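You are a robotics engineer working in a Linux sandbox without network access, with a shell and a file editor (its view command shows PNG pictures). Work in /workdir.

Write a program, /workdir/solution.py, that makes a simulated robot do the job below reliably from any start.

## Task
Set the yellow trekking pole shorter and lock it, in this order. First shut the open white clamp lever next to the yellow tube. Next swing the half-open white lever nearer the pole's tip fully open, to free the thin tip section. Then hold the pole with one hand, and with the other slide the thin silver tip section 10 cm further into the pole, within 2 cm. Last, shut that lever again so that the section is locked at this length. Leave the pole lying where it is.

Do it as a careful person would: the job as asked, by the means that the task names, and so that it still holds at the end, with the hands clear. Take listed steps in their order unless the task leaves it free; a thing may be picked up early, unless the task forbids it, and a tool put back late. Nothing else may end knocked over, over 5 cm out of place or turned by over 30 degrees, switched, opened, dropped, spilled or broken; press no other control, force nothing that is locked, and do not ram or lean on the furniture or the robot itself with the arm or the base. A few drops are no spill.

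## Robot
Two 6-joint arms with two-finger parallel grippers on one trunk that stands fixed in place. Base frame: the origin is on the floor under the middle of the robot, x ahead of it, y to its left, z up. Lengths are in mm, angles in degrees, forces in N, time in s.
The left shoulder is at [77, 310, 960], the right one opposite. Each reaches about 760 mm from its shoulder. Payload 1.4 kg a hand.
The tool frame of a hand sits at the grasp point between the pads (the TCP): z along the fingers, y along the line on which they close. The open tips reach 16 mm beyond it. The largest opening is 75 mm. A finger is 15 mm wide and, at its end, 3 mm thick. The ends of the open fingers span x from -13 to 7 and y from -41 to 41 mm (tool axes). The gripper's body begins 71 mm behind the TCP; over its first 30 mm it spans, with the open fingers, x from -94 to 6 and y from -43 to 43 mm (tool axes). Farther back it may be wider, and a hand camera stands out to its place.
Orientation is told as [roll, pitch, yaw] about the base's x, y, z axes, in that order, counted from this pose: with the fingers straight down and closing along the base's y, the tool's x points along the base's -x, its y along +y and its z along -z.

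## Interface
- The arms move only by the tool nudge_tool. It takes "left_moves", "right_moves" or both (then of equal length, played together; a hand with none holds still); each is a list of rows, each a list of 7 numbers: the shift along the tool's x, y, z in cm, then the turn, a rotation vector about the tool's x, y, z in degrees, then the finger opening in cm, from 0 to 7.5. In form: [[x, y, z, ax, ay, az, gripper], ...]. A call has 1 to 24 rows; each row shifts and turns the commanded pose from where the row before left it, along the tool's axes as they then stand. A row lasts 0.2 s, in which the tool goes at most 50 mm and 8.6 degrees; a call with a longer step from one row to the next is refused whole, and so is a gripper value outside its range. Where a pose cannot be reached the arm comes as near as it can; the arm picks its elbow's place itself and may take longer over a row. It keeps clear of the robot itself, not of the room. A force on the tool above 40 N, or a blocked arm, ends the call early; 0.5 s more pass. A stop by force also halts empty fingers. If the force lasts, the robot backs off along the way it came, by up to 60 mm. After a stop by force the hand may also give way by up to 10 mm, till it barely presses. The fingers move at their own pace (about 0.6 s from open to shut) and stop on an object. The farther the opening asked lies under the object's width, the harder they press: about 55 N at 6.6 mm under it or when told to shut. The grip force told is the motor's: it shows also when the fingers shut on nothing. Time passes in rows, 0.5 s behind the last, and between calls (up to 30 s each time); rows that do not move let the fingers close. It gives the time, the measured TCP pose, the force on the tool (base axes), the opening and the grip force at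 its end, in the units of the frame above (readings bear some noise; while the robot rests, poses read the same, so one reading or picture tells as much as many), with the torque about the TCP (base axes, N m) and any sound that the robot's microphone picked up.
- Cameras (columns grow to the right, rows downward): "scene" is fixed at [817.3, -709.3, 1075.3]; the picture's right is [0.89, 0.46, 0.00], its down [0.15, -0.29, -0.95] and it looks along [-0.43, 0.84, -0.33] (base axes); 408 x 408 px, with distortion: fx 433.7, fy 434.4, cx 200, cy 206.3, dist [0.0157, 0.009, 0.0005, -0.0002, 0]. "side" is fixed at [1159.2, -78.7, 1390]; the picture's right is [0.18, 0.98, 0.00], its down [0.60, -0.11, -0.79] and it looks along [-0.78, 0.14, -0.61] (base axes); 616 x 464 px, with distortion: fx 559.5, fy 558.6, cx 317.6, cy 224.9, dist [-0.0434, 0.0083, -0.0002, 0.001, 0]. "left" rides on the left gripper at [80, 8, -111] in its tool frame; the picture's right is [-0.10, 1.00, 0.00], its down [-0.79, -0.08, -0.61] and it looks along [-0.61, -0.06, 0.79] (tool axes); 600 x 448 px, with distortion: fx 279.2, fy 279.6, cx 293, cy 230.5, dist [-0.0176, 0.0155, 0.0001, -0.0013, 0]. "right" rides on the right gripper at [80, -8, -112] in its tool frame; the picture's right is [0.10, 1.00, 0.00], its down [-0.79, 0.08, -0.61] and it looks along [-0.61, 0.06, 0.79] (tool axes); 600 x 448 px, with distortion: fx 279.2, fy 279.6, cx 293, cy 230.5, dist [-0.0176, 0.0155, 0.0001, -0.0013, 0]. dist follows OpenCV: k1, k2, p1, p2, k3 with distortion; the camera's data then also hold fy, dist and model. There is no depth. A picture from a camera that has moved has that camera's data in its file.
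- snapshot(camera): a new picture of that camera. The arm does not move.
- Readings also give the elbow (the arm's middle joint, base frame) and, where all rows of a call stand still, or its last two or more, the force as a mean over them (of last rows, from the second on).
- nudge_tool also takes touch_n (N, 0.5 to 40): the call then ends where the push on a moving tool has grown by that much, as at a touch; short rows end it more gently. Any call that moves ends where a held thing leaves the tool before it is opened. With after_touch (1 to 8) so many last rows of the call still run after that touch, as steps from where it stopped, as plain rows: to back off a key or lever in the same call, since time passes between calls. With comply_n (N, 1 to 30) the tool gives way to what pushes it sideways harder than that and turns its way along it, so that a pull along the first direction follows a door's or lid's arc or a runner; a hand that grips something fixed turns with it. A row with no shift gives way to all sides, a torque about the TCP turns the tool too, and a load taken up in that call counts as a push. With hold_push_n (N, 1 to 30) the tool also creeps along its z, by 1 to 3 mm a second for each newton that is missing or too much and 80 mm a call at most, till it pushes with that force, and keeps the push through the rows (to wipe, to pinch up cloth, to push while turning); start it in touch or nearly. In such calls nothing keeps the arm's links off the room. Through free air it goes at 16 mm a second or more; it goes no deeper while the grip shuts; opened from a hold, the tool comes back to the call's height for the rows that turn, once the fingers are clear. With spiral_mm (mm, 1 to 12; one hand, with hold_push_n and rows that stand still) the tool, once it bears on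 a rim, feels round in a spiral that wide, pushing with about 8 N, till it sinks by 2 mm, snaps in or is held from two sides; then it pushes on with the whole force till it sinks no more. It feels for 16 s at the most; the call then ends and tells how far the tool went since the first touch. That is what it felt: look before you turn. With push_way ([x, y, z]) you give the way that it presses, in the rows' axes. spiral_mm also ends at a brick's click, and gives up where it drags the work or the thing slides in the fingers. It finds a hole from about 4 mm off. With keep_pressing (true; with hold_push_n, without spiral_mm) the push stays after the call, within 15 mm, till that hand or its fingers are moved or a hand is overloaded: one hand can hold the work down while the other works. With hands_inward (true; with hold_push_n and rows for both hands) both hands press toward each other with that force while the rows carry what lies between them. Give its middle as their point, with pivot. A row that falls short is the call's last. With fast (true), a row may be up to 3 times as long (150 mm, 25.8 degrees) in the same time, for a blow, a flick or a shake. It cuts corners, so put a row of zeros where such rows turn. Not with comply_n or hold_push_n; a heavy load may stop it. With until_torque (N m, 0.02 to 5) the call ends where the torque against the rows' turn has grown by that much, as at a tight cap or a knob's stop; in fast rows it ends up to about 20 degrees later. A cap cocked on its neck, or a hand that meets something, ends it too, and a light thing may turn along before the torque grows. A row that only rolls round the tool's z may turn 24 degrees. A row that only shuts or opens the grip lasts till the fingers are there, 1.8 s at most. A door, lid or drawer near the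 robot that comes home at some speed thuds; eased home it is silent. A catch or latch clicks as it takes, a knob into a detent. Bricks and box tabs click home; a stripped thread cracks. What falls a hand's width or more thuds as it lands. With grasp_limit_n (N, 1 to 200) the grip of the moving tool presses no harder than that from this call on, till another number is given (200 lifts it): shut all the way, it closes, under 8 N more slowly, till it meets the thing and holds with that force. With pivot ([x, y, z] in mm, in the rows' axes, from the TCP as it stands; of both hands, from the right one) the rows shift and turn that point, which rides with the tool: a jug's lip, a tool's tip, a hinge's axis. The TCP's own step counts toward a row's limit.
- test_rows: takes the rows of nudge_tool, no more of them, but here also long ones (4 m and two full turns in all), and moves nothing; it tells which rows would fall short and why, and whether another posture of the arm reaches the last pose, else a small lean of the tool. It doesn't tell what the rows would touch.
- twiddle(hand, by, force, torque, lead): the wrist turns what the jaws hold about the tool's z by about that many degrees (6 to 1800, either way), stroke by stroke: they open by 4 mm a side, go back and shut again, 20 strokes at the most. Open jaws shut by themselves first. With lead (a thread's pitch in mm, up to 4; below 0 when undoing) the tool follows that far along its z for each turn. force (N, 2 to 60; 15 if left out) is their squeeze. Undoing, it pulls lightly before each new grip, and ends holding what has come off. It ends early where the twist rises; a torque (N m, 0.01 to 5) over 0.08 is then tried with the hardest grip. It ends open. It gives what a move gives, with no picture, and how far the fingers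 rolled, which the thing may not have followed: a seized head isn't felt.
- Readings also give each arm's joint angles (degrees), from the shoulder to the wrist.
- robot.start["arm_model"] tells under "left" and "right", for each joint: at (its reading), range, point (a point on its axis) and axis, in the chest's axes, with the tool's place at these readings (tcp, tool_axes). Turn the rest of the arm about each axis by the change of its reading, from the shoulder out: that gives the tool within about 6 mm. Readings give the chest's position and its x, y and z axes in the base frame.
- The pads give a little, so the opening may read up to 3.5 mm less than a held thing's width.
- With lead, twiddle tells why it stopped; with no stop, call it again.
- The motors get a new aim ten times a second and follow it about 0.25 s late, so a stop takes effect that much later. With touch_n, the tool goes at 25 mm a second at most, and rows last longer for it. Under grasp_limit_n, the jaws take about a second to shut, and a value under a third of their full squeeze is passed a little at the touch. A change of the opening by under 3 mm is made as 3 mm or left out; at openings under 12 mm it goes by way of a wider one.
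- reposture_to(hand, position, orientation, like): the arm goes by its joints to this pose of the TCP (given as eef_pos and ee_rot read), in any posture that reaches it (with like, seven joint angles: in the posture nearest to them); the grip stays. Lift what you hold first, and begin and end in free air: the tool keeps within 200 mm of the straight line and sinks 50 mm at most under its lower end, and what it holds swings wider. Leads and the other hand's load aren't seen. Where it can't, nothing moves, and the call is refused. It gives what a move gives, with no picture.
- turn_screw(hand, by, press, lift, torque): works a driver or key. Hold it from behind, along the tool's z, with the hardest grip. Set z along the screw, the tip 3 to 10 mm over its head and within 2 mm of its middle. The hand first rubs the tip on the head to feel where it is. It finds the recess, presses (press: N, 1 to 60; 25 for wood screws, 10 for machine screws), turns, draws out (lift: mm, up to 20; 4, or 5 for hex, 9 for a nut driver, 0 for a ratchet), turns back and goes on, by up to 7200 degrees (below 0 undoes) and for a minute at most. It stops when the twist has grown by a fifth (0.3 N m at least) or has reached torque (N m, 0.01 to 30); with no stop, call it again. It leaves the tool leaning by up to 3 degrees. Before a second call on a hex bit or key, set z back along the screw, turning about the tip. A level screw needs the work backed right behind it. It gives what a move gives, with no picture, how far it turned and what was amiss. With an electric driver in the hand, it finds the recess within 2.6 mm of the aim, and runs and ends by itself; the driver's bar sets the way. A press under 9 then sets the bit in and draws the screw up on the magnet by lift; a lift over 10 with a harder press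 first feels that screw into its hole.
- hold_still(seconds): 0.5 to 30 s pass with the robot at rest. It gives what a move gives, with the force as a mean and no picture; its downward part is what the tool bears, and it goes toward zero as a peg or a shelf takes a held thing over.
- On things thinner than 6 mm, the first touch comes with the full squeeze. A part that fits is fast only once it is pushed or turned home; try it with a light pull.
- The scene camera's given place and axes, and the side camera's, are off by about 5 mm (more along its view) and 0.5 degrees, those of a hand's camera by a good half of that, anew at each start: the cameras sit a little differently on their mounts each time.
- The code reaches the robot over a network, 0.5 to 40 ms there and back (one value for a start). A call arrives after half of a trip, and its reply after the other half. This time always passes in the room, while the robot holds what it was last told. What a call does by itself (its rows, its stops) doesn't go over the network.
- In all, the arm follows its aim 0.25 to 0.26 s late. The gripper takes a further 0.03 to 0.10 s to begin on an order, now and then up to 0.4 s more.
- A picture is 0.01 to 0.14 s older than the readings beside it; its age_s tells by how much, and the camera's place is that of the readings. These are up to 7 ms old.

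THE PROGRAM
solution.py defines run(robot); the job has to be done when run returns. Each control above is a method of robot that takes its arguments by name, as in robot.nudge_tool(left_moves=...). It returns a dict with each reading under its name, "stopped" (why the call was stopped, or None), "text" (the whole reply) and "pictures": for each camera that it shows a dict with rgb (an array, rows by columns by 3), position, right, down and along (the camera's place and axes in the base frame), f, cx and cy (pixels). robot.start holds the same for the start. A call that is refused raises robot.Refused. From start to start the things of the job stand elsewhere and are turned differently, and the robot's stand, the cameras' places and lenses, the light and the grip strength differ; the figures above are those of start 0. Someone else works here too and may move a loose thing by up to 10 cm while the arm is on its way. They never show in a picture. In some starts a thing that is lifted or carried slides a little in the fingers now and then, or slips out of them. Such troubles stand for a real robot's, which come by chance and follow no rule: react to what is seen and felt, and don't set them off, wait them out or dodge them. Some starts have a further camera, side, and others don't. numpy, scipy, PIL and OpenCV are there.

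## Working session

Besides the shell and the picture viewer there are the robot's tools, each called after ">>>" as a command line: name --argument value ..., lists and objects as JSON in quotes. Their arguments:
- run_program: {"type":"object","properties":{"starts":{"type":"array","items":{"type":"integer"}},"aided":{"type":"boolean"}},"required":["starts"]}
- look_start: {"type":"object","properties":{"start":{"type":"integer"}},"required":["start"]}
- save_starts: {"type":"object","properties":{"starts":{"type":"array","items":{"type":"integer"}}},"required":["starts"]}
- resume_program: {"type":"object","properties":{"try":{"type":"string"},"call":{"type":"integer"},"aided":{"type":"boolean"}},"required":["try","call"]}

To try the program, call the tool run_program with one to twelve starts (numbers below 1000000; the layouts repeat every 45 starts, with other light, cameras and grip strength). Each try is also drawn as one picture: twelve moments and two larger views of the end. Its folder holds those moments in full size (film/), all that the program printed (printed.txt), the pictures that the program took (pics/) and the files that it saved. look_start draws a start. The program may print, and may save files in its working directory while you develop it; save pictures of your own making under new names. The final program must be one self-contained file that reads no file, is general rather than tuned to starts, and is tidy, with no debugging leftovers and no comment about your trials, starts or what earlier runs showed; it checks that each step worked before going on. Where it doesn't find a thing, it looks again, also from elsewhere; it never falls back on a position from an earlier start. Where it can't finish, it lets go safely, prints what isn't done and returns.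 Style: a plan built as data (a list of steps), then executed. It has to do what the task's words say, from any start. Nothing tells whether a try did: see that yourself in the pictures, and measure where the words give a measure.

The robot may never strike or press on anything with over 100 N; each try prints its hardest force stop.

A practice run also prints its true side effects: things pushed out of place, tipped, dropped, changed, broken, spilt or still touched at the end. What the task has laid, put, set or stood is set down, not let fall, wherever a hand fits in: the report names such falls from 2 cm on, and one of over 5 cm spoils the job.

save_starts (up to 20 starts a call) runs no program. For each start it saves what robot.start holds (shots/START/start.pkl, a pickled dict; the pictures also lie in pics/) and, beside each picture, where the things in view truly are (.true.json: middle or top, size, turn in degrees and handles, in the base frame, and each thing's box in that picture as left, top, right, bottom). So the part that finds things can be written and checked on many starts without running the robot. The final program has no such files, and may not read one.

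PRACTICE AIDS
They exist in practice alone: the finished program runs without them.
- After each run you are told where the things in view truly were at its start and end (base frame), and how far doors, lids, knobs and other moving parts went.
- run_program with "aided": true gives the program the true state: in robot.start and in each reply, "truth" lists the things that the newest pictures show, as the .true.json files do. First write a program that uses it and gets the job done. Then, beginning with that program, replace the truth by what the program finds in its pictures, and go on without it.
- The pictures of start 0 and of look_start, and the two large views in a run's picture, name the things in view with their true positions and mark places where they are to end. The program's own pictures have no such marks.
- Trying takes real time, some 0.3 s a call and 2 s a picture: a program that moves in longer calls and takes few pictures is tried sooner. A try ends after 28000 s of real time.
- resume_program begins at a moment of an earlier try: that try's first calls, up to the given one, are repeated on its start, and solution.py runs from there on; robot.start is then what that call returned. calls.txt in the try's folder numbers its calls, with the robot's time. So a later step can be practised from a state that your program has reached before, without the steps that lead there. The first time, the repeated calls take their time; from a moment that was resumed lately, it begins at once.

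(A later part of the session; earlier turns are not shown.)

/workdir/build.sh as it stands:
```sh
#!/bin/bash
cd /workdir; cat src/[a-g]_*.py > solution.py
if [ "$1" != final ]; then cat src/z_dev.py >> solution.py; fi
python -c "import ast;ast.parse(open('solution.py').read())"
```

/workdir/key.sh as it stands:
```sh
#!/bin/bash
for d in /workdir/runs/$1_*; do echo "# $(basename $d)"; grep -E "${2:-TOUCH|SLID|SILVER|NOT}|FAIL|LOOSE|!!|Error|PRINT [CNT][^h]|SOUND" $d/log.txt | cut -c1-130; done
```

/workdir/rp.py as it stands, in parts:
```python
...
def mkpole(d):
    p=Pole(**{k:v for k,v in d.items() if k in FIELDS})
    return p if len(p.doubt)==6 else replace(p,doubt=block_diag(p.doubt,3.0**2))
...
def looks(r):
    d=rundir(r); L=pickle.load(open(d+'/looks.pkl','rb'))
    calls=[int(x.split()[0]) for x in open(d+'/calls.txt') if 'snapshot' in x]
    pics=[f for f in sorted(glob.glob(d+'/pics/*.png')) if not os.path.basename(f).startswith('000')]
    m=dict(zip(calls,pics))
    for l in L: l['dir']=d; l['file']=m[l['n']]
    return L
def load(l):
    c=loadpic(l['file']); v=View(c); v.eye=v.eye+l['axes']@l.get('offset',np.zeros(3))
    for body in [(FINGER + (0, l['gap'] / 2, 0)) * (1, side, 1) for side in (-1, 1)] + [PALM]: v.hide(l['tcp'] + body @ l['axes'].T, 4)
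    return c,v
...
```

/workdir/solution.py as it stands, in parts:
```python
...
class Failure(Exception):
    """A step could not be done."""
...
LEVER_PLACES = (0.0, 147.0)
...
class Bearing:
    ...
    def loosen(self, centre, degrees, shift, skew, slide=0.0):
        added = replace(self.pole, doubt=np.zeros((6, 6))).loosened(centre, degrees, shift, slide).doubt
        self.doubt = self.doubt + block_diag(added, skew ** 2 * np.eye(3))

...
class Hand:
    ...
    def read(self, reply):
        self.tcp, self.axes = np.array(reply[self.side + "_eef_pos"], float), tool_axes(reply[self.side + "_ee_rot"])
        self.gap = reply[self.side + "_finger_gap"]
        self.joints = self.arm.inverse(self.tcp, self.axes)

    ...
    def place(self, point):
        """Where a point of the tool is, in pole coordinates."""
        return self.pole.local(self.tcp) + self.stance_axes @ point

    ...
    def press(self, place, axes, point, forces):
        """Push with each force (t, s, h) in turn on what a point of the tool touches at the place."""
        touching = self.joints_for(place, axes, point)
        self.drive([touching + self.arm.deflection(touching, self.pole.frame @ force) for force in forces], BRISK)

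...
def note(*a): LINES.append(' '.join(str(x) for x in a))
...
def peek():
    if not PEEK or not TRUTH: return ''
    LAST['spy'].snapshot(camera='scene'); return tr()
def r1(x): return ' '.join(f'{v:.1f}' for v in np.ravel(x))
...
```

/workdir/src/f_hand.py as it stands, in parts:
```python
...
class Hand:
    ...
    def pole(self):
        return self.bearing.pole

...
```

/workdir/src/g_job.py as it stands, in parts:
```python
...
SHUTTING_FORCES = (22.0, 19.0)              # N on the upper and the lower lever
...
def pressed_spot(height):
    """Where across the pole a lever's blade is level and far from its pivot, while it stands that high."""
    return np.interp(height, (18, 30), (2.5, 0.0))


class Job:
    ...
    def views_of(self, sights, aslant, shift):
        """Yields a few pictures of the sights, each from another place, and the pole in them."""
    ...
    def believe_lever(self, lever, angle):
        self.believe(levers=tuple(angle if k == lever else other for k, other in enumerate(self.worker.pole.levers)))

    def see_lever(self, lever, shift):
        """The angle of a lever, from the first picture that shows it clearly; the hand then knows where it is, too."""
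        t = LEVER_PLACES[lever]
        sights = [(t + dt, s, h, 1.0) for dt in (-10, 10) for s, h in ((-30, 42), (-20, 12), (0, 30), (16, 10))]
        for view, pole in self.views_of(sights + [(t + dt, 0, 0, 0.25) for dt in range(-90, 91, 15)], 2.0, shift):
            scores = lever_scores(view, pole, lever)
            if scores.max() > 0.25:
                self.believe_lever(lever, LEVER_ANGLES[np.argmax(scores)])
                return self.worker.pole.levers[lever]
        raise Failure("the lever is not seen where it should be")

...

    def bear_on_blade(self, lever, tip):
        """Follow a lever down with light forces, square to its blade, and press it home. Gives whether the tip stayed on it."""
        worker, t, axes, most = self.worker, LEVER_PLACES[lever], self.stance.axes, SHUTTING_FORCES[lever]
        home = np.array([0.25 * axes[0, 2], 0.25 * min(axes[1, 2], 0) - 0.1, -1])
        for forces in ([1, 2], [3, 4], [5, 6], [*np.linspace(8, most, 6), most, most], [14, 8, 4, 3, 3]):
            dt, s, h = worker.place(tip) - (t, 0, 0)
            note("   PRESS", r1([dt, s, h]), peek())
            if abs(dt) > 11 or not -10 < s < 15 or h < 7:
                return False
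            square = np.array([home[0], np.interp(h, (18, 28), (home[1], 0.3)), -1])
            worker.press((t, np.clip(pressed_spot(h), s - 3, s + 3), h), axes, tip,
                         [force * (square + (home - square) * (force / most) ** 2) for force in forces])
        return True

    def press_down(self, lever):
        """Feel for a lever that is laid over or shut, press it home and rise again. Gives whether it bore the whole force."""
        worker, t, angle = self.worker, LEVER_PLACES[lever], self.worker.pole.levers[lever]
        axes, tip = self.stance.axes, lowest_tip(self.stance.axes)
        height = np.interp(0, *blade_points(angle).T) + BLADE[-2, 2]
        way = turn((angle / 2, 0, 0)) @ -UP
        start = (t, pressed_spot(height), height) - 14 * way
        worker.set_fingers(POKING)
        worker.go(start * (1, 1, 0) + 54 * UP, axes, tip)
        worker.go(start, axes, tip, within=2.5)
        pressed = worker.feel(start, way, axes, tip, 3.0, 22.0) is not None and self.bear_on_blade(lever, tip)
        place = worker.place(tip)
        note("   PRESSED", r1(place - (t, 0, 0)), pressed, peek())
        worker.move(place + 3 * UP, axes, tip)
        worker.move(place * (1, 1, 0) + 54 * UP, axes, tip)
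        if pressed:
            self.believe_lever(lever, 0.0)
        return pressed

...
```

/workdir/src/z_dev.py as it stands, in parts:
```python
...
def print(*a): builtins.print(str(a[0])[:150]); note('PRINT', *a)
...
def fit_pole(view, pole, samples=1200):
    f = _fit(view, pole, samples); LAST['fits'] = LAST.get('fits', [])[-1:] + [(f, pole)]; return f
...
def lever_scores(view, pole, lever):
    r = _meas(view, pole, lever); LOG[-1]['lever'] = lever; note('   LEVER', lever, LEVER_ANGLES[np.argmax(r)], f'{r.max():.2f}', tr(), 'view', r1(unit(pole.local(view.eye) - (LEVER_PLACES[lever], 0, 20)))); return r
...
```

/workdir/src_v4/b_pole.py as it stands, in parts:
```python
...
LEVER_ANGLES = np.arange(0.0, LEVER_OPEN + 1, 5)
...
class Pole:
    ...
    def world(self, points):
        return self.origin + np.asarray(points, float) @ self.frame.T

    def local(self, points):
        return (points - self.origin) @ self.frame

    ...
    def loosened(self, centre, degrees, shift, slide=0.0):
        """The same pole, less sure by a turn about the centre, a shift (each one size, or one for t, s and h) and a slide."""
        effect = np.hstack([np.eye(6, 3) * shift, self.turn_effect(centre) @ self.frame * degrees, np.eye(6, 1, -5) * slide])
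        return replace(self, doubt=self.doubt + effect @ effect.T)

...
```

>>> run_program --starts '[62,48,69,70]' --aided true

```text
start 62: the program ran to its end; ended at 300 s after 260 calls; force stops 0; side effects: none; picture: runs/021_start62/film.png
truly, at the start (base frame, mm): pole eight upper lever middle [294.0, 354.0, 742.0], turned to 110.0 degrees (shut 0.0, open 110.0); pole eight lower lever middle [224.0, 483.0, 741.0], turned to 60.0 degrees (shut 0.0, open 110.0); number eight trekking pole middle [377.0, 140.0, 729.0], turned 115.0 degrees; pole eight lower section middle [197.0, 513.0, 720.0], slid to 200.0 (shut 0.0, open 330.0); pole eight middle section middle [289.0, 318.0, 721.0], slid to 100.0 (shut 0.0, open 340.0); wrist strap middle [464.0, -50.0, 727.0]; wrist strap middle [593.0, 71.0, 715.0]; wrist strap middle [614.0, -12.0, 716.0]; tool drawer middle [362.0, 262.0, 593.0], slid to 0.0 (shut 0.0, open 300.0); wrist strap middle [587.0, -154.0, 715.0]; wrist strap middle [626.0, -86.0, 716.0]; spares drawer middle [362.0, -275.0, 593.0], slid to 0.0 (shut 0.0, open 300.0); wrist strap middle [681.0, 32.0, 730.0]; wrist strap middle [686.0, -45.0, 730.0]; wrist strap middle [532.0, -310.0, 724.0]
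truly, at the end (base frame, mm): pole eight upper lever middle [284.0, 344.0, 735.0], turned to -0.0 degrees (shut 0.0, open 110.0); pole eight lower lever middle [222.0, 478.0, 734.0], turned to -0.0 degrees (shut 0.0, open 110.0); number eight trekking pole middle [375.0, 134.0, 729.0], turned 115.0 degrees; pole eight lower section middle [240.0, 420.0, 721.0], slid to 102.0 (shut 0.0, open 330.0); pole eight upper thumb nut middle [293.0, 347.0, 711.0], turned to 360.0 degrees (shut 0.0, open 540.0); wrist strap middle [461.0, -57.0, 726.0]; pole eight middle section middle [290.0, 313.0, 721.0], slid to 100.0 (shut 0.0, open 340.0); wrist strap middle [593.0, 71.0, 715.0]; tool drawer middle [362.0, 262.0, 593.0], slid to 0.0 (shut 0.0, open 300.0); wrist strap middle [614.0, -12.0, 716.0]; wrist strap middle [681.0, 32.0, 730.0]; wrist strap middle [626.0, -86.0, 716.0]; wrist strap middle [587.0, -154.0, 715.0]; wrist strap middle [686.0, -45.0, 730.0]; wrist strap middle [750.0, -122.0, 729.0]
truly, parts that move: pole eight upper lever turns from 0 (shut) to 110 (open) degrees: 110 at the start, -0 to 110 on the way, -0 at the end; pole eight lower lever turns from 0 (shut) to 110 (open) degrees: 60 at the start, -0 to 110 on the way, -0 at the end; pole eight lower section slides from 0 (shut) to 330 (open) mm: 200 at the start, 102 to 200 on the way, 102 at the end; pole eight middle section slides from 0 (shut) to 340 (open) mm: 100 at the start, 100 to 100 on the way, 100 at the end; tool drawer slides from 0 (shut) to 300 (open) mm: 0 at the start, 0 to 0 on the way, 0 at the end; spares drawer slides from 0 (shut) to 300 (open) mm: 0 at the start, 0 to 0 on the way, 0 at the end; pole eight upper thumb nut turns from 0 (shut) to 540 (open) degrees: 360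 at the start, 360 to 360 on the way, 360 at the end; pole eight lower thumb nut turns from 0 (shut) to 540 (open) degrees: 360 at the start, 359.9 to 360 on the way, 359.9 at the end
The pole is set shorter and locked.

start 48: the program ran to its end; ended at 362 s after 251 calls; force stops 0; side effects: none; picture: runs/021_start48/film.png
truly, at the start (base frame, mm): pole eight upper lever middle [495.0, -137.0, 737.0], turned to 110.0 degrees (shut 0.0, open 110.0); pole eight lower lever middle [472.0, 8.0, 734.0], turned to 60.0 degrees (shut 0.0, open 110.0); number eight trekking pole middle [502.0, -367.0, 726.0], turned 96.0 degrees; pole eight lower section middle [455.0, 44.0, 713.0], slid to 200.0 (shut 0.0, open 330.0); pole eight middle section middle [479.0, -170.0, 717.0], slid to 100.0 (shut 0.0, open 340.0); pole eight lower thumb nut middle [476.0, 7.0, 704.0], turned to 360.0 degrees (shut 0.0, open 540.0)
truly, at the end (base frame, mm): pole eight upper lever middle [487.0, -141.0, 730.0], turned to -0.0 degrees (shut 0.0, open 110.0); pole eight lower lever middle [475.0, 5.0, 734.0], turned to 59.8 degrees (shut 0.0, open 110.0); number eight trekking pole middle [509.0, -369.0, 726.0], turned 97.0 degrees; pole eight lower section middle [457.0, 42.0, 713.0], slid to 200.0 (shut 0.0, open 330.0); wrist strap middle [145.0, -537.0, 715.0]; wrist strap middle [288.0, -564.0, 716.0]; wrist strap middle [214.0, -576.0, 716.0]; wrist strap middle [371.0, -543.0, 715.0]; wrist strap middle [254.0, -636.0, 730.0]; wrist strap middle [332.0, -631.0, 730.0]; wrist strap middle [54.0, -574.0, 716.0]; wrist strap middle [-10.0, -482.0, 724.0]; wrist strap middle [178.0, -701.0, 729.0]; wrist strap middle [16.0, -611.0, 726.0];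 wrist strap middle [533.0, -577.0, 727.0]; pole eight middle section middle [483.0, -173.0, 717.0], slid to 100.0 (shut 0.0, open 340.0)
truly, parts that move: pole eight upper lever turns from 0 (shut) to 110 (open) degrees: 110 at the start, -0 to 110 on the way, -0 at the end; pole eight lower lever turns from 0 (shut) to 110 (open) degrees: 60 at the start, 59.8 to 60 on the way, 59.8 at the end; pole eight lower section slides from 0 (shut) to 330 (open) mm: 200 at the start, 200 to 200 on the way, 200 at the end; pole eight middle section slides from 0 (shut) to 340 (open) mm: 100 at the start, 100 to 100 on the way, 100 at the end; pole eight lower thumb nut turns from 0 (shut) to 540 (open) degrees: 360 at the start, 360 to 360 on the way, 360 at the end; tool drawer slides from 0 (shut) to 300 (open) mm: 0 at the start, 0 to 0 on the way, 0 at the end; pole eight upper thumb nut turns from 0 (shut) to 540 (open) degrees: 360 at the start, 360 to 360 on the way, 360 at the end
Could not shut the upper lever: stopped in row 8 (left hand): the arm was blocked; the commanded pose is now the measured one
Could not shut the upper lever: stopped in row 8 (left hand): the arm was blocked; the commanded pose is now the measured one
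Could not shut the upper lever: stopped in row 8 (left hand): the arm was blocked; the commanded pose is now the measured one
Could not shut the upper lever: stopped in row 8 (left hand): the arm was blocked; the commanded pose is now the measured one
Not done: shut the upper lever; open the lower lever; slide the tip section in; shut the lower lever; let go of the pole

start 69: the program ran to its end; ended at 358 s after 254 calls; force stops 0; side effects: none; picture: runs/021_start69/film.png
truly, at the start (base frame, mm): pole eight upper lever middle [653.0, -28.0, 742.0], turned to 110.0 degrees (shut 0.0, open 110.0); pole eight lower lever middle [679.0, 117.0, 742.0], turned to 60.0 degrees (shut 0.0, open 110.0); number eight trekking pole middle [585.0, -247.0, 729.0], turned 77.0 degrees; pole eight lower section middle [675.0, 157.0, 721.0], slid to 200.0 (shut 0.0, open 330.0); pole eight middle section middle [627.0, -54.0, 722.0], slid to 100.0 (shut 0.0, open 340.0)
truly, at the end (base frame, mm): pole eight upper lever middle [653.0, -28.0, 735.0], turned to -0.0 degrees (shut 0.0, open 110.0); pole eight lower lever middle [687.0, 115.0, 741.0], turned to 59.8 degrees (shut 0.0, open 110.0); number eight trekking pole middle [602.0, -251.0, 729.0], turned 78.0 degrees; pole eight lower section middle [682.0, 155.0, 721.0], slid to 200.0 (shut 0.0, open 330.0); wrist strap middle [557.0, -455.0, 726.0]; packed sleeping bag middle [126.0, 800.0, 828.0], turned -90.0 degrees
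truly, parts that move: pole eight upper lever turns from 0 (shut) to 110 (open) degrees: 110 at the start, -0 to 110 on the way, -0 at the end; pole eight lower lever turns from 0 (shut) to 110 (open) degrees: 60 at the start, 59.8 to 60 on the way, 59.8 at the end; pole eight lower section slides from 0 (shut) to 330 (open) mm: 200 at the start, 200 to 200 on the way, 200 at the end; pole eight middle section slides from 0 (shut) to 340 (open) mm: 100 at the start, 99.9 to 100 on the way, 99.9 at the end; tool drawer slides from 0 (shut) to 300 (open) mm: 0 at the start, 0 to 0 on the way, 0 at the end; pole eight upper thumb nut turns from 0 (shut) to 540 (open) degrees: 360 at the start, 360 to 360 on the way, 360 at the end; pole one middle section slides from 0 (shut) to 340 (open) mm: 27 at the start, 27 to 27 on the way, 27 at the end
Could not shut the upper lever: stopped in row 8 (left hand): the arm was blocked; the commanded pose is now the measured one
Could not shut the upper lever: stopped in row 8 (left hand): the arm was blocked; the commanded pose is now the measured one
Could not shut the upper lever: stopped in row 8 (left hand): the arm was blocked; the commanded pose is now the measured one
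Could not shut the upper lever: stopped in row 8 (left hand): the arm was blocked; the commanded pose is now the measured one
Not done: shut the upper lever; open the lower lever; slide the tip section in; shut the lower lever; let go of the pole

start 70: the program ran to its end; ended at 356 s after 244 calls; force stops 0; side effects: none; picture: runs/021_start70/film.png
truly, at the start (base frame, mm): pole eight upper lever middle [580.0, -15.0, 742.0], turned to 110.0 degrees (shut 0.0, open 110.0); pole eight lower lever middle [478.0, 91.0, 741.0], turned to 60.0 degrees (shut 0.0, open 110.0); number eight trekking pole middle [718.0, -198.0, 729.0], turned 131.0 degrees; pole eight lower section middle [442.0, 111.0, 720.0], slid to 200.0 (shut 0.0, open 330.0); pole eight middle section middle [585.0, -51.0, 721.0], slid to 100.0 (shut 0.0, open 340.0)
truly, at the end (base frame, mm): pole eight upper lever middle [574.0, -25.0, 734.0], turned to -0.0 degrees (shut 0.0, open 110.0); pole eight lower lever middle [476.0, 85.0, 741.0], turned to 59.9 degrees (shut 0.0, open 110.0); number eight trekking pole middle [727.0, -194.0, 729.0], turned 133.0 degrees; pole eight lower section middle [440.0, 104.0, 720.0], slid to 200.0 (shut 0.0, open 330.0); wrist strap middle [405.0, -560.0, 724.0]; spares drawer middle [309.0, -415.0, 593.0], slid to 0.0 (shut 0.0, open 300.0); wrist strap middle [515.0, -579.0, 716.0]; wrist strap middle [553.0, -489.0, 715.0]; wrist strap middle [515.0, -633.0, 726.0]
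truly, parts that move: pole eight upper lever turns from 0 (shut) to 110 (open) degrees: 110 at the start, -0 to 110 on the way, -0 at the end; pole eight lower lever turns from 0 (shut) to 110 (open) degrees: 60 at the start, 59.9 to 60 on the way, 59.9 at the end; pole eight lower section slides from 0 (shut) to 330 (open) mm: 200 at the start, 200 to 200 on the way, 200 at the end; pole eight middle section slides from 0 (shut) to 340 (open) mm: 100 at the start, 100 to 100 on the way, 100 at the end; tool drawer slides from 0 (shut) to 300 (open) mm: 0 at the start, 0 to 0 on the way, 0 at the end; pole eight upper thumb nut turns from 0 (shut) to 540 (open) degrees: 360.2 at the start, 360.2 to 360.2 on the way, 360.2 at the end; spares drawer slides from 0 (shut) to 300 (open) mm: 0 at the start, 0 to 0 on the way, 0 at the end
Could not shut the upper lever: stopped in row 8 (left hand): the arm was blocked; the commanded pose is now the measured one
Could not shut the upper lever: the lever is not seen where it should be
Could not shut the upper lever: stopped in row 8 (left hand): the arm was blocked; the commanded pose is now the measured one
Could not shut the upper lever: stopped in row 8 (left hand): the arm was blocked; the commanded pose is now the measured one
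Not done: shut the upper lever; open the lower lever; slide the tip section in; shut the lower lever; let go of the pole
```

```bash
cd /workdir && python - <<'E'
p='src/g_job.py'; s=open(p).read()
old=s[s.index("    def bear_on_blade("):s.index("    def press_down(")]
new='''    def on_blade(self, lever, tip):
        dt, s, h = self.worker.place(tip) - (LEVER_PLACES[lever], 0, 0)
        note("   PRESS", r1([dt, s, h]), peek())
        return abs(dt) < 11 and -10 < s < 15 and h > 7

    def bear_on_blade(self, lever, tip):
        """Follow a lever down with light forces, square to its blade, and press it home. Gives whether the tip stayed on it."""
        worker, axes, most = self.worker, self.stance.axes, SHUTTING_FORCES[lever]
        home = np.array([0.25 * axes[0, 2], 0.25 * min(axes[1, 2], 0) - 0.1, -1])
        for forces in ([1, 2], [3, 4], [5, 6], [*np.linspace(8, most, 6), most, most, 14, 8, 4, 3, 3]):
            if not self.on_blade(lever, tip):
                return False
            _, s, h = worker.place(tip)
            square = np.array([home[0], np.interp(h, (18, 28), (home[1], 0.3)), -1])
            worker.press((LEVER_PLACES[lever], np.clip(pressed_spot(h), s - 3, s + 3), h), axes, tip,
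                         np.c_[forces] * (square + (home - square) * (np.c_[np.maximum.accumulate(forces)] / most) ** 2))
        return self.on_blade(lever, tip)

'''
s=s.replace(old,new); open(p,'w').write(s)
E
./build.sh && echo 'PEEK = True' >> solution.py; ./key.sh 021 "LEVER|PRESS|FELT|SWEPT|OPEN" | awk '/start62/{p=1} /start69/{p=0} p' | cut -c1-100; grep -B12 "lever is not seen" runs/021_start70/log.txt | cut -d'|' -f1,2 | cut -c1-150
```

```text
# 021_start62
   FELT 5.0 -3.6 7.4 10.4 11.2 11.6 12.1 
   LEVER 0 110.0 0.46 [110 60 200 100] view 0.4 0.2 0.9
   SWEPT -1.8 -0.8 30.7 [42 60 200 100]
   LEVER 0 40.0 0.58 [42 60 200 100] view -0.4 0.3 0.8
   FELT nothing 3.0 -2.2 4.3 7.0 10.1 12.7 14.8 17.0 19.4 21.6 23.7 26.9 28.8
   PRESSED 0.3 6.8 17.8 False [11 60 200 100]
   LEVER 0 10.0 0.60 [11 60 200 100] view -0.4 0.3 0.8
   FELT 3.0 -3.6 5.5 7.6 11.2 14.1 16.9 17.0 19.5 20.9 21.4 SOFT
   PRESS 0.8 6.0 13.7 [-0 60 200 100]
   PRESS 0.9 5.7 13.8 [-0 60 200 100]
   PRESS 0.9 5.7 13.8 [-0 60 200 100]
   PRESS 1.3 5.6 13.8 [-0 60 200 100]
   PRESS 2.2 4.7 13.2 [-0 60 200 100]
   PRESSED 1.0 5.6 13.9 True [-0 60 200 100]
   LEVER 0 0.0 0.58 [-0 60 200 100] view -0.4 0.3 0.8
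   FELT 3.0 -0.9 3.7 6.8 10.4 12.4 16.9 17.0 17.2 SOFT
   PRESS 0.7 6.6 14.6 [-0 60 200 100]
   PRESS 1.0 6.4 14.6 [-0 60 200 100]
   PRESS 0.9 6.5 14.6 [-0 60 200 100]
   PRESS 1.3 6.2 14.4 [-0 60 200 100]
   PRESS 2.0 5.4 14.2 [-0 60 200 100]
   PRESSED 0.7 5.2 15.0 True [-0 60 200 100]
   LEVER 0 0.0 0.58 [-0 60 200 100] view -0.4 0.3 0.8
   LEVER 1 55.0 0.51 [-0 60 200 100] view -0.3 -0.2 0.9
   OPEN 1.1 -15.9 30.6 -0.9 -0.0 0.4 [-0 110 200 100]
   OPEN 2.8 -22.2 29.5 [-0 110 200 100]
   LEVER 1 110.0 0.40 [-0 110 200 100] view -0.3 -0.1 0.9
   FELT 5.0 -0.1 3.9 7.8 14.3 19.0 19.8 20.1 SOFT
   LEVER 1 110.0 0.41 [-0 110 102 100] view -0.4 0.3 0.9
   SWEPT 0.7 -0.7 28.7 [-0 36 102 100]
   LEVER 1 35.0 0.47 [-0 36 102 100] view 0.5 0.2 0.8
   FELT 3.0 -2.2 5.2 8.0 10.6 11.5 12.7 14.9 16.5 SOFT
   PRESS 0.5 1.6 27.0 [-0 24 102 100]
   PRESS 0.2 2.3 27.1 [-0 24 102 100]
   PRESS 0.1 2.3 27.0 [-0 24 102 100]
   PRESS -0.3 2.9 25.5 [-0 19 102 100]
   PRESS 0.9 2.8 17.8 [-0 -0 102 100]
   PRESSED 0.9 4.3 18.7 True [-0 -0 102 100]
   LEVER 1 0.0 0.43 [-0 -0 102 100] view 0.5 0.2 0.8
   FELT 3.0 -0.8 3.4 5.9 9.4 12.6 13.1 13.6 13.8 
   PRESS -0.6 0.1 18.0 [-0 -0 102 100]
   PRESS -0.3 -0.2 18.2 [-0 -0 102 100]
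   PRESS -0.3 -0.2 18.1 [-0 -0 102 100]
   PRESS -0.2 -0.3 17.9 [-0 -0 102 100]
   PRESS 0.7 -0.9 17.2 [-0 -0 102 100]
   PRESSED 0.5 0.3 18.5 True [-0 -0 102 100]
   LEVER 1 0.0 0.43 [-0 -0 102 100] view 0.5 0.2 0.8
   LEVER 0 30.0 0.21 [-0 60 200 100] view 0.6 0.3 0.8
  104 l to 98.0 -36.0 88.1 | at 98.1 -37.7 87.8 
105 l LOOK m=31 sh=0.56 ch 5.5 3.1 6.0 0.3 1.0 3.0 sd 3.6 4.9 5.2 1.0 2.0 2.4 skew -1.3 -3.1 1.1 [-0 60 200 100] 
   LEVER 0 40.0 0.17 [-0 60 200 100] view 0.8 0.2 0.6
  106 l to 74.0 48.0 88.1 | at 75.7 49.1 85.7 
107 l LOOK m=22 sh=0.58 ch -2.7 -2.1 2.8 0.6 -0.8 -0.6 sd 4.8 4.2 5.9 1.1 1.7 1.7 skew -0.3 -3.7 1.1 [-0 60 200 100] 
   LEVER 0 35.0 -0.03 [-0 60 200 100] view 0.6 0.5 0.6
  108 l to 122.0 24.0 123.1 | at 122.6 22.7 124.3 
109 l LOOK m=44 sh=0.71 ch 0.7 0.3 3.9 0.2 0.8 0.6 sd 3.8 4.6 4.2 1.1 1.3 1.6 skew -0.6 -4.2 1.1 [-0 60 200 100] 
   LEVER 0 25.0 0.24 [-0 60 200 100] view 0.7 0.3 0.6
  110 l to -10.0 -48.0 88.1 | at -11.2 -45.0 88.5 
111 l LOOK m=-2 sh=0.62 ch 1.0 6.8 11.0 -0.2 -0.2 -0.2 sd 5.8 6.3 7.1 1.2 1.3 1.6 skew -0.6 -4.2 1.1 [-0 60 200 100] FAIL
PRINT Could not shut the upper lever: the lever is not seen where it should be
```

```bash
cd /workdir && export OMP_NUM_THREADS=1 && grep -E "LOOK|TOUCH|GRIP|PRINT" runs/021_start70/log.txt | awk '$1>=60 && $1<=112 || /TOUCH|GRIP|PRINT/' | cut -c1-140 | head -30; python rp.py 021_start70:103,105,109
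```

```text
   TOUCH 4.0 -0.3 -0.4 -0.9 -1.0 0.1 0.3
   GRIP -1.0 -2.5 4.5 -0.3 -0.4 -0.9
   GRIPPED -0.4 -1.8 3.5 18.7
PRINT Could not shut the upper lever: stopped in row 8 (left hand): the arm was blocked; the commanded pose is now the measured one
81 r LOOK m=38 sh=0.88 ch 6.9 -9.5 1.9 -1.1 1.0 0.0 sd 15.4 17.5 16.9 3.3 3.3 1.1 skew 0.4 0.9 0.9 [-0 60 200 100] 
83 r LOOK m=37 sh=0.92 ch 2.3 -0.0 -1.1 -0.0 -0.0 0.0 sd 6.4 6.3 8.8 1.2 2.7 1.8 skew 0.4 0.8 1.0 [-0 60 200 100] 
87 r LOOK m=31 sh=0.92 ch 0.8 1.6 -2.1 -0.3 -0.0 -0.0 sd 5.3 4.7 8.5 1.2 2.5 2.4 skew 1.3 0.7 1.0 [-0 60 200 100] 
   TOUCH 5.2 -0.3 -0.4 -0.9 -1.0 0.1 0.3
   GRIP -0.6 0.2 2.1 -0.3 -0.4 -0.9
   GRIPPED -0.6 0.0 2.4 18.5
101 l LOOK m=35 sh=0.61 ch -14.6 -0.3 -8.8 0.8 -1.3 0.0 sd 26.8 26.8 24.8 5.2 5.2 1.1 skew 0.0 -0.4 -0.3 [-0 60 200 100] LOOSE
103 l LOOK m=36 sh=0.58 ch 2.3 -1.4 1.1 -0.4 -0.9 0.0 sd 2.6 2.9 3.1 1.1 2.7 1.8 skew -0.4 -1.4 -0.2 [-0 60 200 100] 
105 l LOOK m=31 sh=0.56 ch 5.5 3.1 6.0 0.3 1.0 3.0 sd 3.6 4.9 5.2 1.0 2.0 2.4 skew -1.3 -3.1 1.1 [-0 60 200 100] 
107 l LOOK m=22 sh=0.58 ch -2.7 -2.1 2.8 0.6 -0.8 -0.6 sd 4.8 4.2 5.9 1.1 1.7 1.7 skew -0.3 -3.7 1.1 [-0 60 200 100] 
109 l LOOK m=44 sh=0.71 ch 0.7 0.3 3.9 0.2 0.8 0.6 sd 3.8 4.6 4.2 1.1 1.3 1.6 skew -0.6 -4.2 1.1 [-0 60 200 100] 
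111 l LOOK m=-2 sh=0.62 ch 1.0 6.8 11.0 -0.2 -0.2 -0.2 sd 5.8 6.3 7.1 1.2 1.3 1.6 skew -0.6 -4.2 1.1 [-0 60 200 100] FAIL
PRINT Could not shut the upper lever: the lever is not seen where it should be
   TOUCH 7.5 -0.3 -0.4 -0.9 -1.0 0.1 0.3
   GRIP -1.2 -0.1 3.9 -0.3 -0.4 -0.9
   GRIPPED -2.0 -0.4 4.2 18.7
PRINT Could not shut the upper lever: stopped in row 8 (left hand): the arm was blocked; the commanded pose is now the measured one
   TOUCH 7.7 -0.3 -0.5 -0.8 1.0 -0.2 -0.3
   GRIP -1.6 -0.6 5.0 -0.3 -0.5 -0.8
   GRIPPED -1.6 -1.3 5.1 17.8
PRINT Could not shut the upper lever: stopped in row 8 (left hand): the arm was blocked; the commanded pose is now the measured one
PRINT Not done: shut the upper lever; open the lower lever; slide the tip section in; shut the lower lever; let go of the pole
```

View /workdir/v/m1.png

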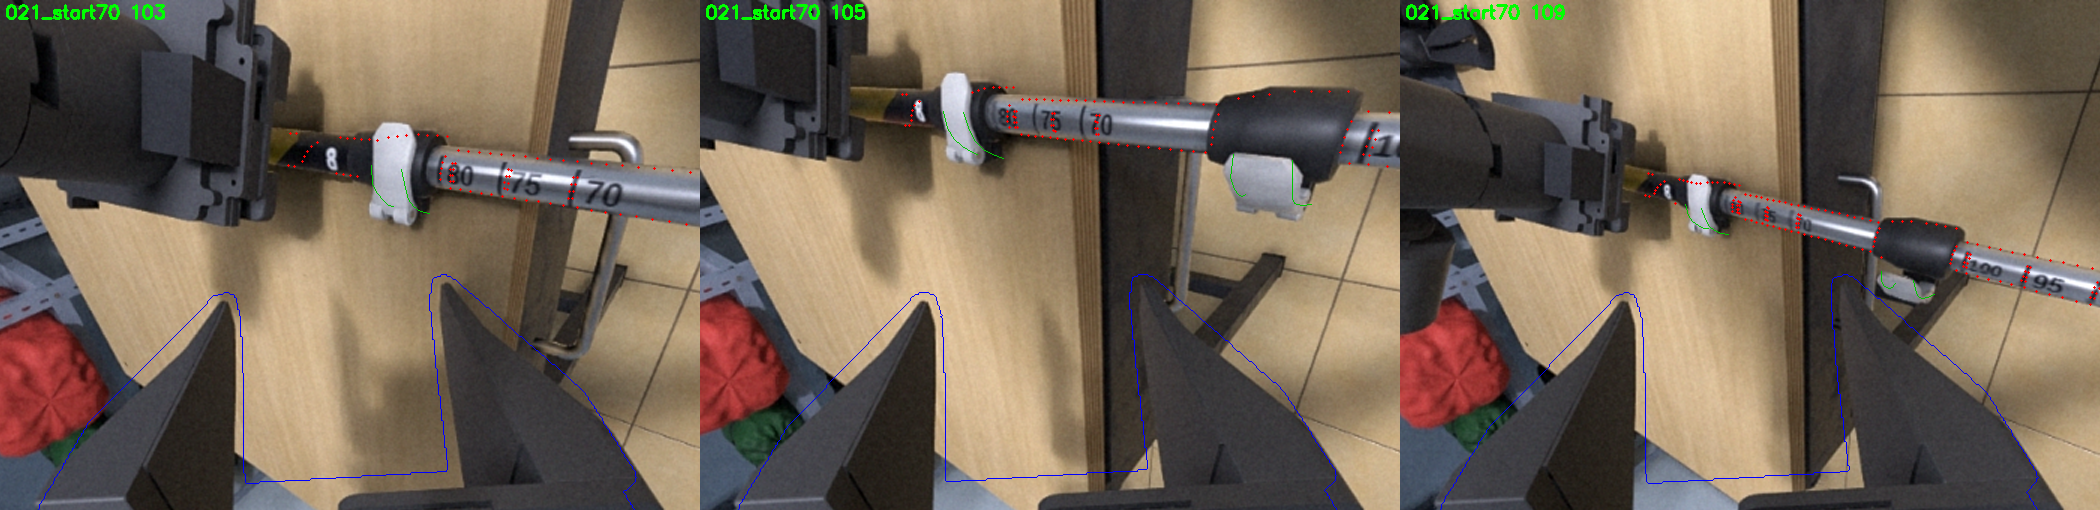

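```bash
cd /workdir && export OMP_NUM_THREADS=1 && cat > t28.py <<'E'
from rp import *
r,ns=sys.argv[1].split(':'); lever=int(sys.argv[2])
for l in looks(r):
    if str(l['n']) in ns.split(','):
        c,v=load(l); pr=mkpole(l['prior']); T=LEVER_PLACES[lever]
        for levers in (pr.levers,tuple(max(0,l['truth'][k]['now']) for k in('upper lever','lower lever'))):
            out=[]; pr=replace(pr,levers=levers)
            for p in (pr,pr.loosened(l['tcp'],2.,8.),pr.loosened(l['tcp'],4.,20.)):
                f=fit_pole(v,p); S=lever_scores(v,f.pole,lever); out.append(f"{(mkpole(l['fit']).local(f.pole.world([T,0,0]))-(T,0,0)).round()}/m{f.match:.0f}/sh{f.share:.2f}/L{S.max():.2f}@{LEVER_ANGLES[S.argmax()]:.0f}")
            print(l['n'],pr.levers,*out)
E
python t28.py 021_start70:101,103,105,107,109 0
```

```text
101 (np.float64(40.0), 55.0) [0. 0. 0.]/m35/sh0.61/L0.15@35 [4. 2. 6.]/m22/sh0.53/L0.22@25 [4. 1. 5.]/m22/sh0.60/L0.22@25
101 (0, 60.0) [ 3.  8. 22.]/m28/sh0.73/L0.46@0 [ 3.  8. 22.]/m28/sh0.75/L0.45@0 [ 3.  7. 21.]/m26/sh0.72/L0.45@0
103 (np.float64(40.0), 55.0) [0. 0. 0.]/m36/sh0.58/L0.21@30 [ 4.  6. 18.]/m3/sh0.73/L0.46@0 [ 4.  5. 20.]/m1/sh0.57/L0.46@0
103 (0, 60.0) [-5.  0.  1.]/m20/sh0.47/L0.41@5 [ 4.  5. 17.]/m26/sh0.66/L0.47@0 [ 4.  5. 20.]/m22/sh0.58/L0.46@0
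105 (np.float64(40.0), 55.0) [0. 0. 0.]/m31/sh0.56/L0.17@40 [ 1.  5. 16.]/m32/sh0.70/L0.48@0 [ 3.  5. 18.]/m27/sh0.69/L0.48@0
105 (0, 59.9) [ 0.  2. -1.]/m44/sh0.53/L0.09@40 [ 1.  5. 16.]/m58/sh0.68/L0.48@0 [ 1.  6. 16.]/m58/sh0.73/L0.48@0
107 (np.float64(40.0), 55.0) [0. 0. 0.]/m22/sh0.58/L-0.03@35 [ 0. 12. 16.]/m24/sh0.87/L0.50@0 [ 0. 12. 17.]/m21/sh0.86/L0.49@0
107 (0, 59.9) [0. 5. 6.]/m41/sh0.70/L0.12@20 [ 0. 12. 16.]/m48/sh0.87/L0.51@0 [ 0. 12. 17.]/m43/sh0.87/L0.49@0
109 (np.float64(40.0), 55.0) [0. 0. 0.]/m44/sh0.71/L0.24@25 [ 1.  6. 12.]/m43/sh0.80/L0.45@0 [ 1.  7. 13.]/m37/sh0.82/L0.45@0
109 (0, 59.9) [-0.  1.  1.]/m53/sh0.72/L0.25@25 [ 1.  6. 12.]/m75/sh0.81/L0.45@0 [ 1.  7. 13.]/m69/sh0.82/L0.46@0
```

```bash
cd /workdir && python - <<'E'
p='src/g_job.py'; s=open(p).read()
old=s[s.index("        for view, pole in self.views_of(sights + [(t + dt, 0, 0, 0.25)"):s.index('        raise Failure("the lever is not seen')]
new='''        sights += [(t + dt, 0, 0, 0.25) for dt in range(-90, 91, 15)]
        for tries, (view, pole) in enumerate(self.views_of(sights, 2.0, shift)):
            scores = lever_scores(view, pole, lever)
            if scores.max() > 0.32 - 0.02 * tries:
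                self.believe_lever(lever, LEVER_ANGLES[np.argmax(scores)])
                return self.worker.pole.levers[lever]
            self.worker.bearing.loosen(self.worker.tcp, 2.0, 8.0, 0.5)
'''
s=s.replace(old,new); open(p,'w').write(s)
E
./build.sh && echo 'PEEK = True' >> solution.py
```

```text
(no output)
```

>>> run_program --starts '[48,69,70,91]' --aided true

```text
start 48: the program ran to its end; ended at 529 s after 394 calls; force stops 0; side effects: none; picture: runs/022_start48/film.png
truly, at the start (base frame, mm): pole eight upper lever middle [495.0, -137.0, 737.0], turned to 110.0 degrees (shut 0.0, open 110.0); pole eight lower lever middle [472.0, 8.0, 734.0], turned to 60.0 degrees (shut 0.0, open 110.0); number eight trekking pole middle [502.0, -367.0, 726.0], turned 96.0 degrees; pole eight lower section middle [455.0, 44.0, 713.0], slid to 200.0 (shut 0.0, open 330.0); pole eight middle section middle [479.0, -170.0, 717.0], slid to 100.0 (shut 0.0, open 340.0); pole eight lower thumb nut middle [476.0, 7.0, 704.0], turned to 360.0 degrees (shut 0.0, open 540.0)
truly, at the end (base frame, mm): pole eight upper lever middle [487.0, -138.0, 730.0], turned to -0.0 degrees (shut 0.0, open 110.0); pole eight lower lever middle [473.0, 8.0, 727.0], turned to -0.0 degrees (shut 0.0, open 110.0); number eight trekking pole middle [504.0, -367.0, 726.0], turned 95.0 degrees; pole eight lower section middle [471.0, -49.0, 715.0], slid to 105.3 (shut 0.0, open 330.0); pole eight lower thumb nut middle [482.0, 8.0, 704.0], turned to 360.0 degrees (shut 0.0, open 540.0); pole eight middle section middle [483.0, -170.0, 717.0], slid to 100.0 (shut 0.0, open 340.0); pole eight upper thumb nut middle [496.0, -139.0, 706.0], turned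 to 360.0 degrees (shut 0.0, open 540.0); tool drawer middle [562.0, -312.0, 593.0], slid to 0.0 (shut 0.0, open 300.0); wrist strap middle [525.0, -575.0, 727.0]; wrist strap middle [371.0, -543.0, 715.0]; wrist strap middle [288.0, -564.0, 716.0]; wrist strap middle [332.0, -631.0, 730.0]; wrist strap middle [214.0, -576.0, 716.0]; wrist strap middle [254.0, -636.0, 730.0]; wrist strap middle [145.0, -537.0, 715.0]
truly, parts that move: pole eight upper lever turns from 0 (shut) to 110 (open) degrees: 110 at the start, -0 to 110 on the way, -0 at the end; pole eight lower lever turns from 0 (shut) to 110 (open) degrees: 60 at the start, -0 to 110 on the way, -0 at the end; pole eight lower section slides from 0 (shut) to 330 (open) mm: 200 at the start, 105.3 to 200 on the way, 105.3 at the end; pole eight middle section slides from 0 (shut) to 340 (open) mm: 100 at the start, 100 to 100 on the way, 100 at the end; pole eight lower thumb nut turns from 0 (shut) to 540 (open) degrees: 360 at the start, 360 to 360 on the way, 360 at the end; tool drawer slides from 0 (shut) to 300 (open) mm: 0 at the start, 0 to 0 on the way, 0 at the end; pole eight upper thumb nut turns from 0 (shut) to 540 (open) degrees: 360 at the start, 360 to 360 on the way, 360 at the end
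Could not shut the upper lever: row 9 steps farther than a row can; nothing moved
Could not shut the upper lever: row 9 steps farther than a row can; nothing moved
Could not shut the upper lever: row 9 steps farther than a row can; nothing moved
The pole is set shorter and locked.

start 69: the program ran to its end; ended at 258 s after 226 calls; force stops 0; side effects: none; picture: runs/022_start69/film.png
truly, at the start (base frame, mm): pole eight upper lever middle [653.0, -28.0, 742.0], turned to 110.0 degrees (shut 0.0, open 110.0); pole eight lower lever middle [679.0, 117.0, 742.0], turned to 60.0 degrees (shut 0.0, open 110.0); number eight trekking pole middle [585.0, -247.0, 729.0], turned 77.0 degrees; pole eight lower section middle [675.0, 157.0, 721.0], slid to 200.0 (shut 0.0, open 330.0); pole eight middle section middle [627.0, -54.0, 722.0], slid to 100.0 (shut 0.0, open 340.0)
truly, at the end (base frame, mm): pole eight upper lever middle [639.0, -25.0, 735.0], turned to -0.0 degrees (shut 0.0, open 110.0); pole eight lower lever middle [671.0, 118.0, 734.0], turned to -0.0 degrees (shut 0.0, open 110.0); number eight trekking pole middle [584.0, -248.0, 729.0], turned 77.0 degrees; pole eight lower section middle [651.0, 67.0, 721.0], slid to 107.2 (shut 0.0, open 330.0); number one trekking pole middle [775.0, 184.0, 732.0], turned 92.0 degrees; number two trekking pole middle [815.0, 187.0, 732.0], turned 92.0 degrees; pole one middle section middle [769.0, 309.0, 726.0], slid to 27.0 (shut 0.0, open 340.0); pole one lower section middle [768.0, 325.0, 726.0], slid to -0.0 (shut 0.0, open 330.0); pole two middle section middle [809.0, 292.0, 726.0], slid to 0.0 (shut 0.0, open 340.0); number three trekking pole middle [852.0, 192.0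, 733.0], turned 92.0 degrees; pole two lower section middle [808.0, 308.0, 726.0], slid to 0.0 (shut 0.0, open 330.0); wrist strap middle [536.0, -452.0, 726.0]; pole eight middle section middle [625.0, -54.0, 722.0], slid to 100.0 (shut 0.0, open 340.0); pole eight upper thumb nut middle [647.0, -28.0, 712.0], turned to 360.0 degrees (shut 0.0, open 540.0); tool drawer middle [588.0, -338.0, 593.0], slid to 0.0 (shut 0.0, open 300.0); pole three middle section middle [847.0, 287.0, 726.0], slid to 0.0 (shut 0.0, open 340.0)
truly, parts that move: pole eight upper lever turns from 0 (shut) to 110 (open) degrees: 110 at the start, -0 to 110 on the way, -0 at the end; pole eight lower lever turns from 0 (shut) to 110 (open) degrees: 60 at the start, -0 to 110 on the way, -0 at the end; pole eight lower section slides from 0 (shut) to 330 (open) mm: 200 at the start, 107.2 to 200.1 on the way, 107.2 at the end; pole eight middle section slides from 0 (shut) to 340 (open) mm: 100 at the start, 100 to 100 on the way, 100 at the end; tool drawer slides from 0 (shut) to 300 (open) mm: 0 at the start, 0 to 0 on the way, 0 at the end; pole eight upper thumb nut turns from 0 (shut) to 540 (open) degrees: 360 at the start, 360 to 360 on the way, 360 at the end; pole one middle section slides from 0 (shut) to 340 (open) mm: 27 at the start, 27 to 27 on the way, 27 at the end; pole two middle section slides from 0 (shut) to 340 (open) mm: 0 at the start, 0 to 0 on the way, 0 at the end
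The pole is set shorter and locked.

start 70: the program ran to its end; ended at 441 s after 346 calls; force stops 0; side effects: none; picture: runs/022_start70/film.png
truly, at the start (base frame, mm): pole eight upper lever middle [580.0, -15.0, 742.0], turned to 110.0 degrees (shut 0.0, open 110.0); pole eight lower lever middle [478.0, 91.0, 741.0], turned to 60.0 degrees (shut 0.0, open 110.0); number eight trekking pole middle [718.0, -198.0, 729.0], turned 131.0 degrees; pole eight lower section middle [442.0, 111.0, 720.0], slid to 200.0 (shut 0.0, open 330.0); pole eight middle section middle [585.0, -51.0, 721.0], slid to 100.0 (shut 0.0, open 340.0)
truly, at the end (base frame, mm): pole eight upper lever middle [572.0, -24.0, 737.0], turned to 19.6 degrees (shut 0.0, open 110.0); pole eight lower lever middle [475.0, 87.0, 741.0], turned to 59.8 degrees (shut 0.0, open 110.0); number eight trekking pole middle [722.0, -197.0, 729.0], turned 133.0 degrees; pole eight lower section middle [440.0, 106.0, 720.0], slid to 200.0 (shut 0.0, open 330.0); wrist strap middle [405.0, -560.0, 724.0]; spares drawer middle [309.0, -415.0, 593.0], slid to 0.0 (shut 0.0, open 300.0); wrist strap middle [515.0, -579.0, 716.0]; wrist strap middle [553.0, -489.0, 715.0]; wrist strap middle [515.0, -633.0, 726.0]
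truly, parts that move: pole eight upper lever turns from 0 (shut) to 110 (open) degrees: 110 at the start, 19.6 to 110 on the way, 19.6 at the end; pole eight lower lever turns from 0 (shut) to 110 (open) degrees: 60 at the start, 59.8 to 60 on the way, 59.8 at the end; pole eight lower section slides from 0 (shut) to 330 (open) mm: 200 at the start, 200 to 200 on the way, 200 at the end; pole eight middle section slides from 0 (shut) to 340 (open) mm: 100 at the start, 100 to 100 on the way, 100 at the end; tool drawer slides from 0 (shut) to 300 (open) mm: 0 at the start, 0 to 0 on the way, 0 at the end; spares drawer slides from 0 (shut) to 300 (open) mm: 0 at the start, 0 to 0 on the way, 0 at the end; pole eight upper thumb nut turns from 0 (shut) to 540 (open) degrees: 360 at the start, 360 to 360 on the way, 360 at the end
Could not shut the upper lever: row 9 steps farther than a row can; nothing moved
Could not shut the upper lever: the lever does not shut
Could not shut the upper lever: row 9 steps farther than a row can; nothing moved
Could not shut the upper lever: row 9 steps farther than a row can; nothing moved
Not done: shut the upper lever; open the lower lever; slide the tip section in; shut the lower lever; let go of the pole

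start 91: the program ran to its end; ended at 431 s after 286 calls; force stops 0; side effects: none; picture: runs/022_start91/film.png
truly, at the start (base frame, mm): pole eight upper lever middle [670.0, -15.0, 742.0], turned to 110.0 degrees (shut 0.0, open 110.0); pole eight lower lever middle [670.0, 132.0, 742.0], turned to 60.0 degrees (shut 0.0, open 110.0); number eight trekking pole middle [642.0, -243.0, 729.0], turned 87.0 degrees; pole eight lower section middle [659.0, 171.0, 721.0], slid to 200.0 (shut 0.0, open 330.0); wrist strap middle [630.0, -452.0, 727.0]
truly, at the end (base frame, mm): pole eight upper lever middle [671.0, -16.0, 738.0], turned to 17.5 degrees (shut 0.0, open 110.0); pole eight lower lever middle [672.0, 131.0, 742.0], turned to 59.8 degrees (shut 0.0, open 110.0); number eight trekking pole middle [669.0, -245.0, 729.0], turned 91.0 degrees; pole eight lower section middle [659.0, 169.0, 721.0], slid to 200.0 (shut 0.0, open 330.0)
truly, parts that move: pole eight upper lever turns from 0 (shut) to 110 (open) degrees: 110 at the start, 17.5 to 110 on the way, 17.5 at the end; pole eight lower lever turns from 0 (shut) to 110 (open) degrees: 60 at the start, 59.8 to 60 on the way, 59.8 at the end; pole eight lower section slides from 0 (shut) to 330 (open) mm: 200 at the start, 200 to 200 on the way, 200 at the end; pole eight middle section slides from 0 (shut) to 340 (open) mm: 100 at the start, 100 to 100.5 on the way, 100.5 at the end; tool drawer slides from 0 (shut) to 300 (open) mm: 0 at the start, 0 to 0 on the way, 0 at the end; pole eight upper thumb nut turns from 0 (shut) to 540 (open) degrees: 360 at the start, 360 to 360 on the way, 360 at the end; pole one middle section slides from 0 (shut) to 340 (open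) mm: 27 at the start, 27 to 27 on the way, 27 at the end; pole one lower section slides from 0 (shut) to 330 (open) mm: -0 at the start, -0 to -0 on the way, -0 at the end
Could not take hold of the pole: the right hand is kept from its place
Could not shut the upper lever: the lever did not swing over
Could not shut the upper lever: row 10 steps farther than a row can; nothing moved
Could not shut the upper lever: row 9 steps farther than a row can; nothing moved
Could not shut the upper lever: row 9 steps farther than a row can; nothing moved
Not done: shut the upper lever; open the lower lever; slide the tip section in; shut the lower lever; let go of the pole
```

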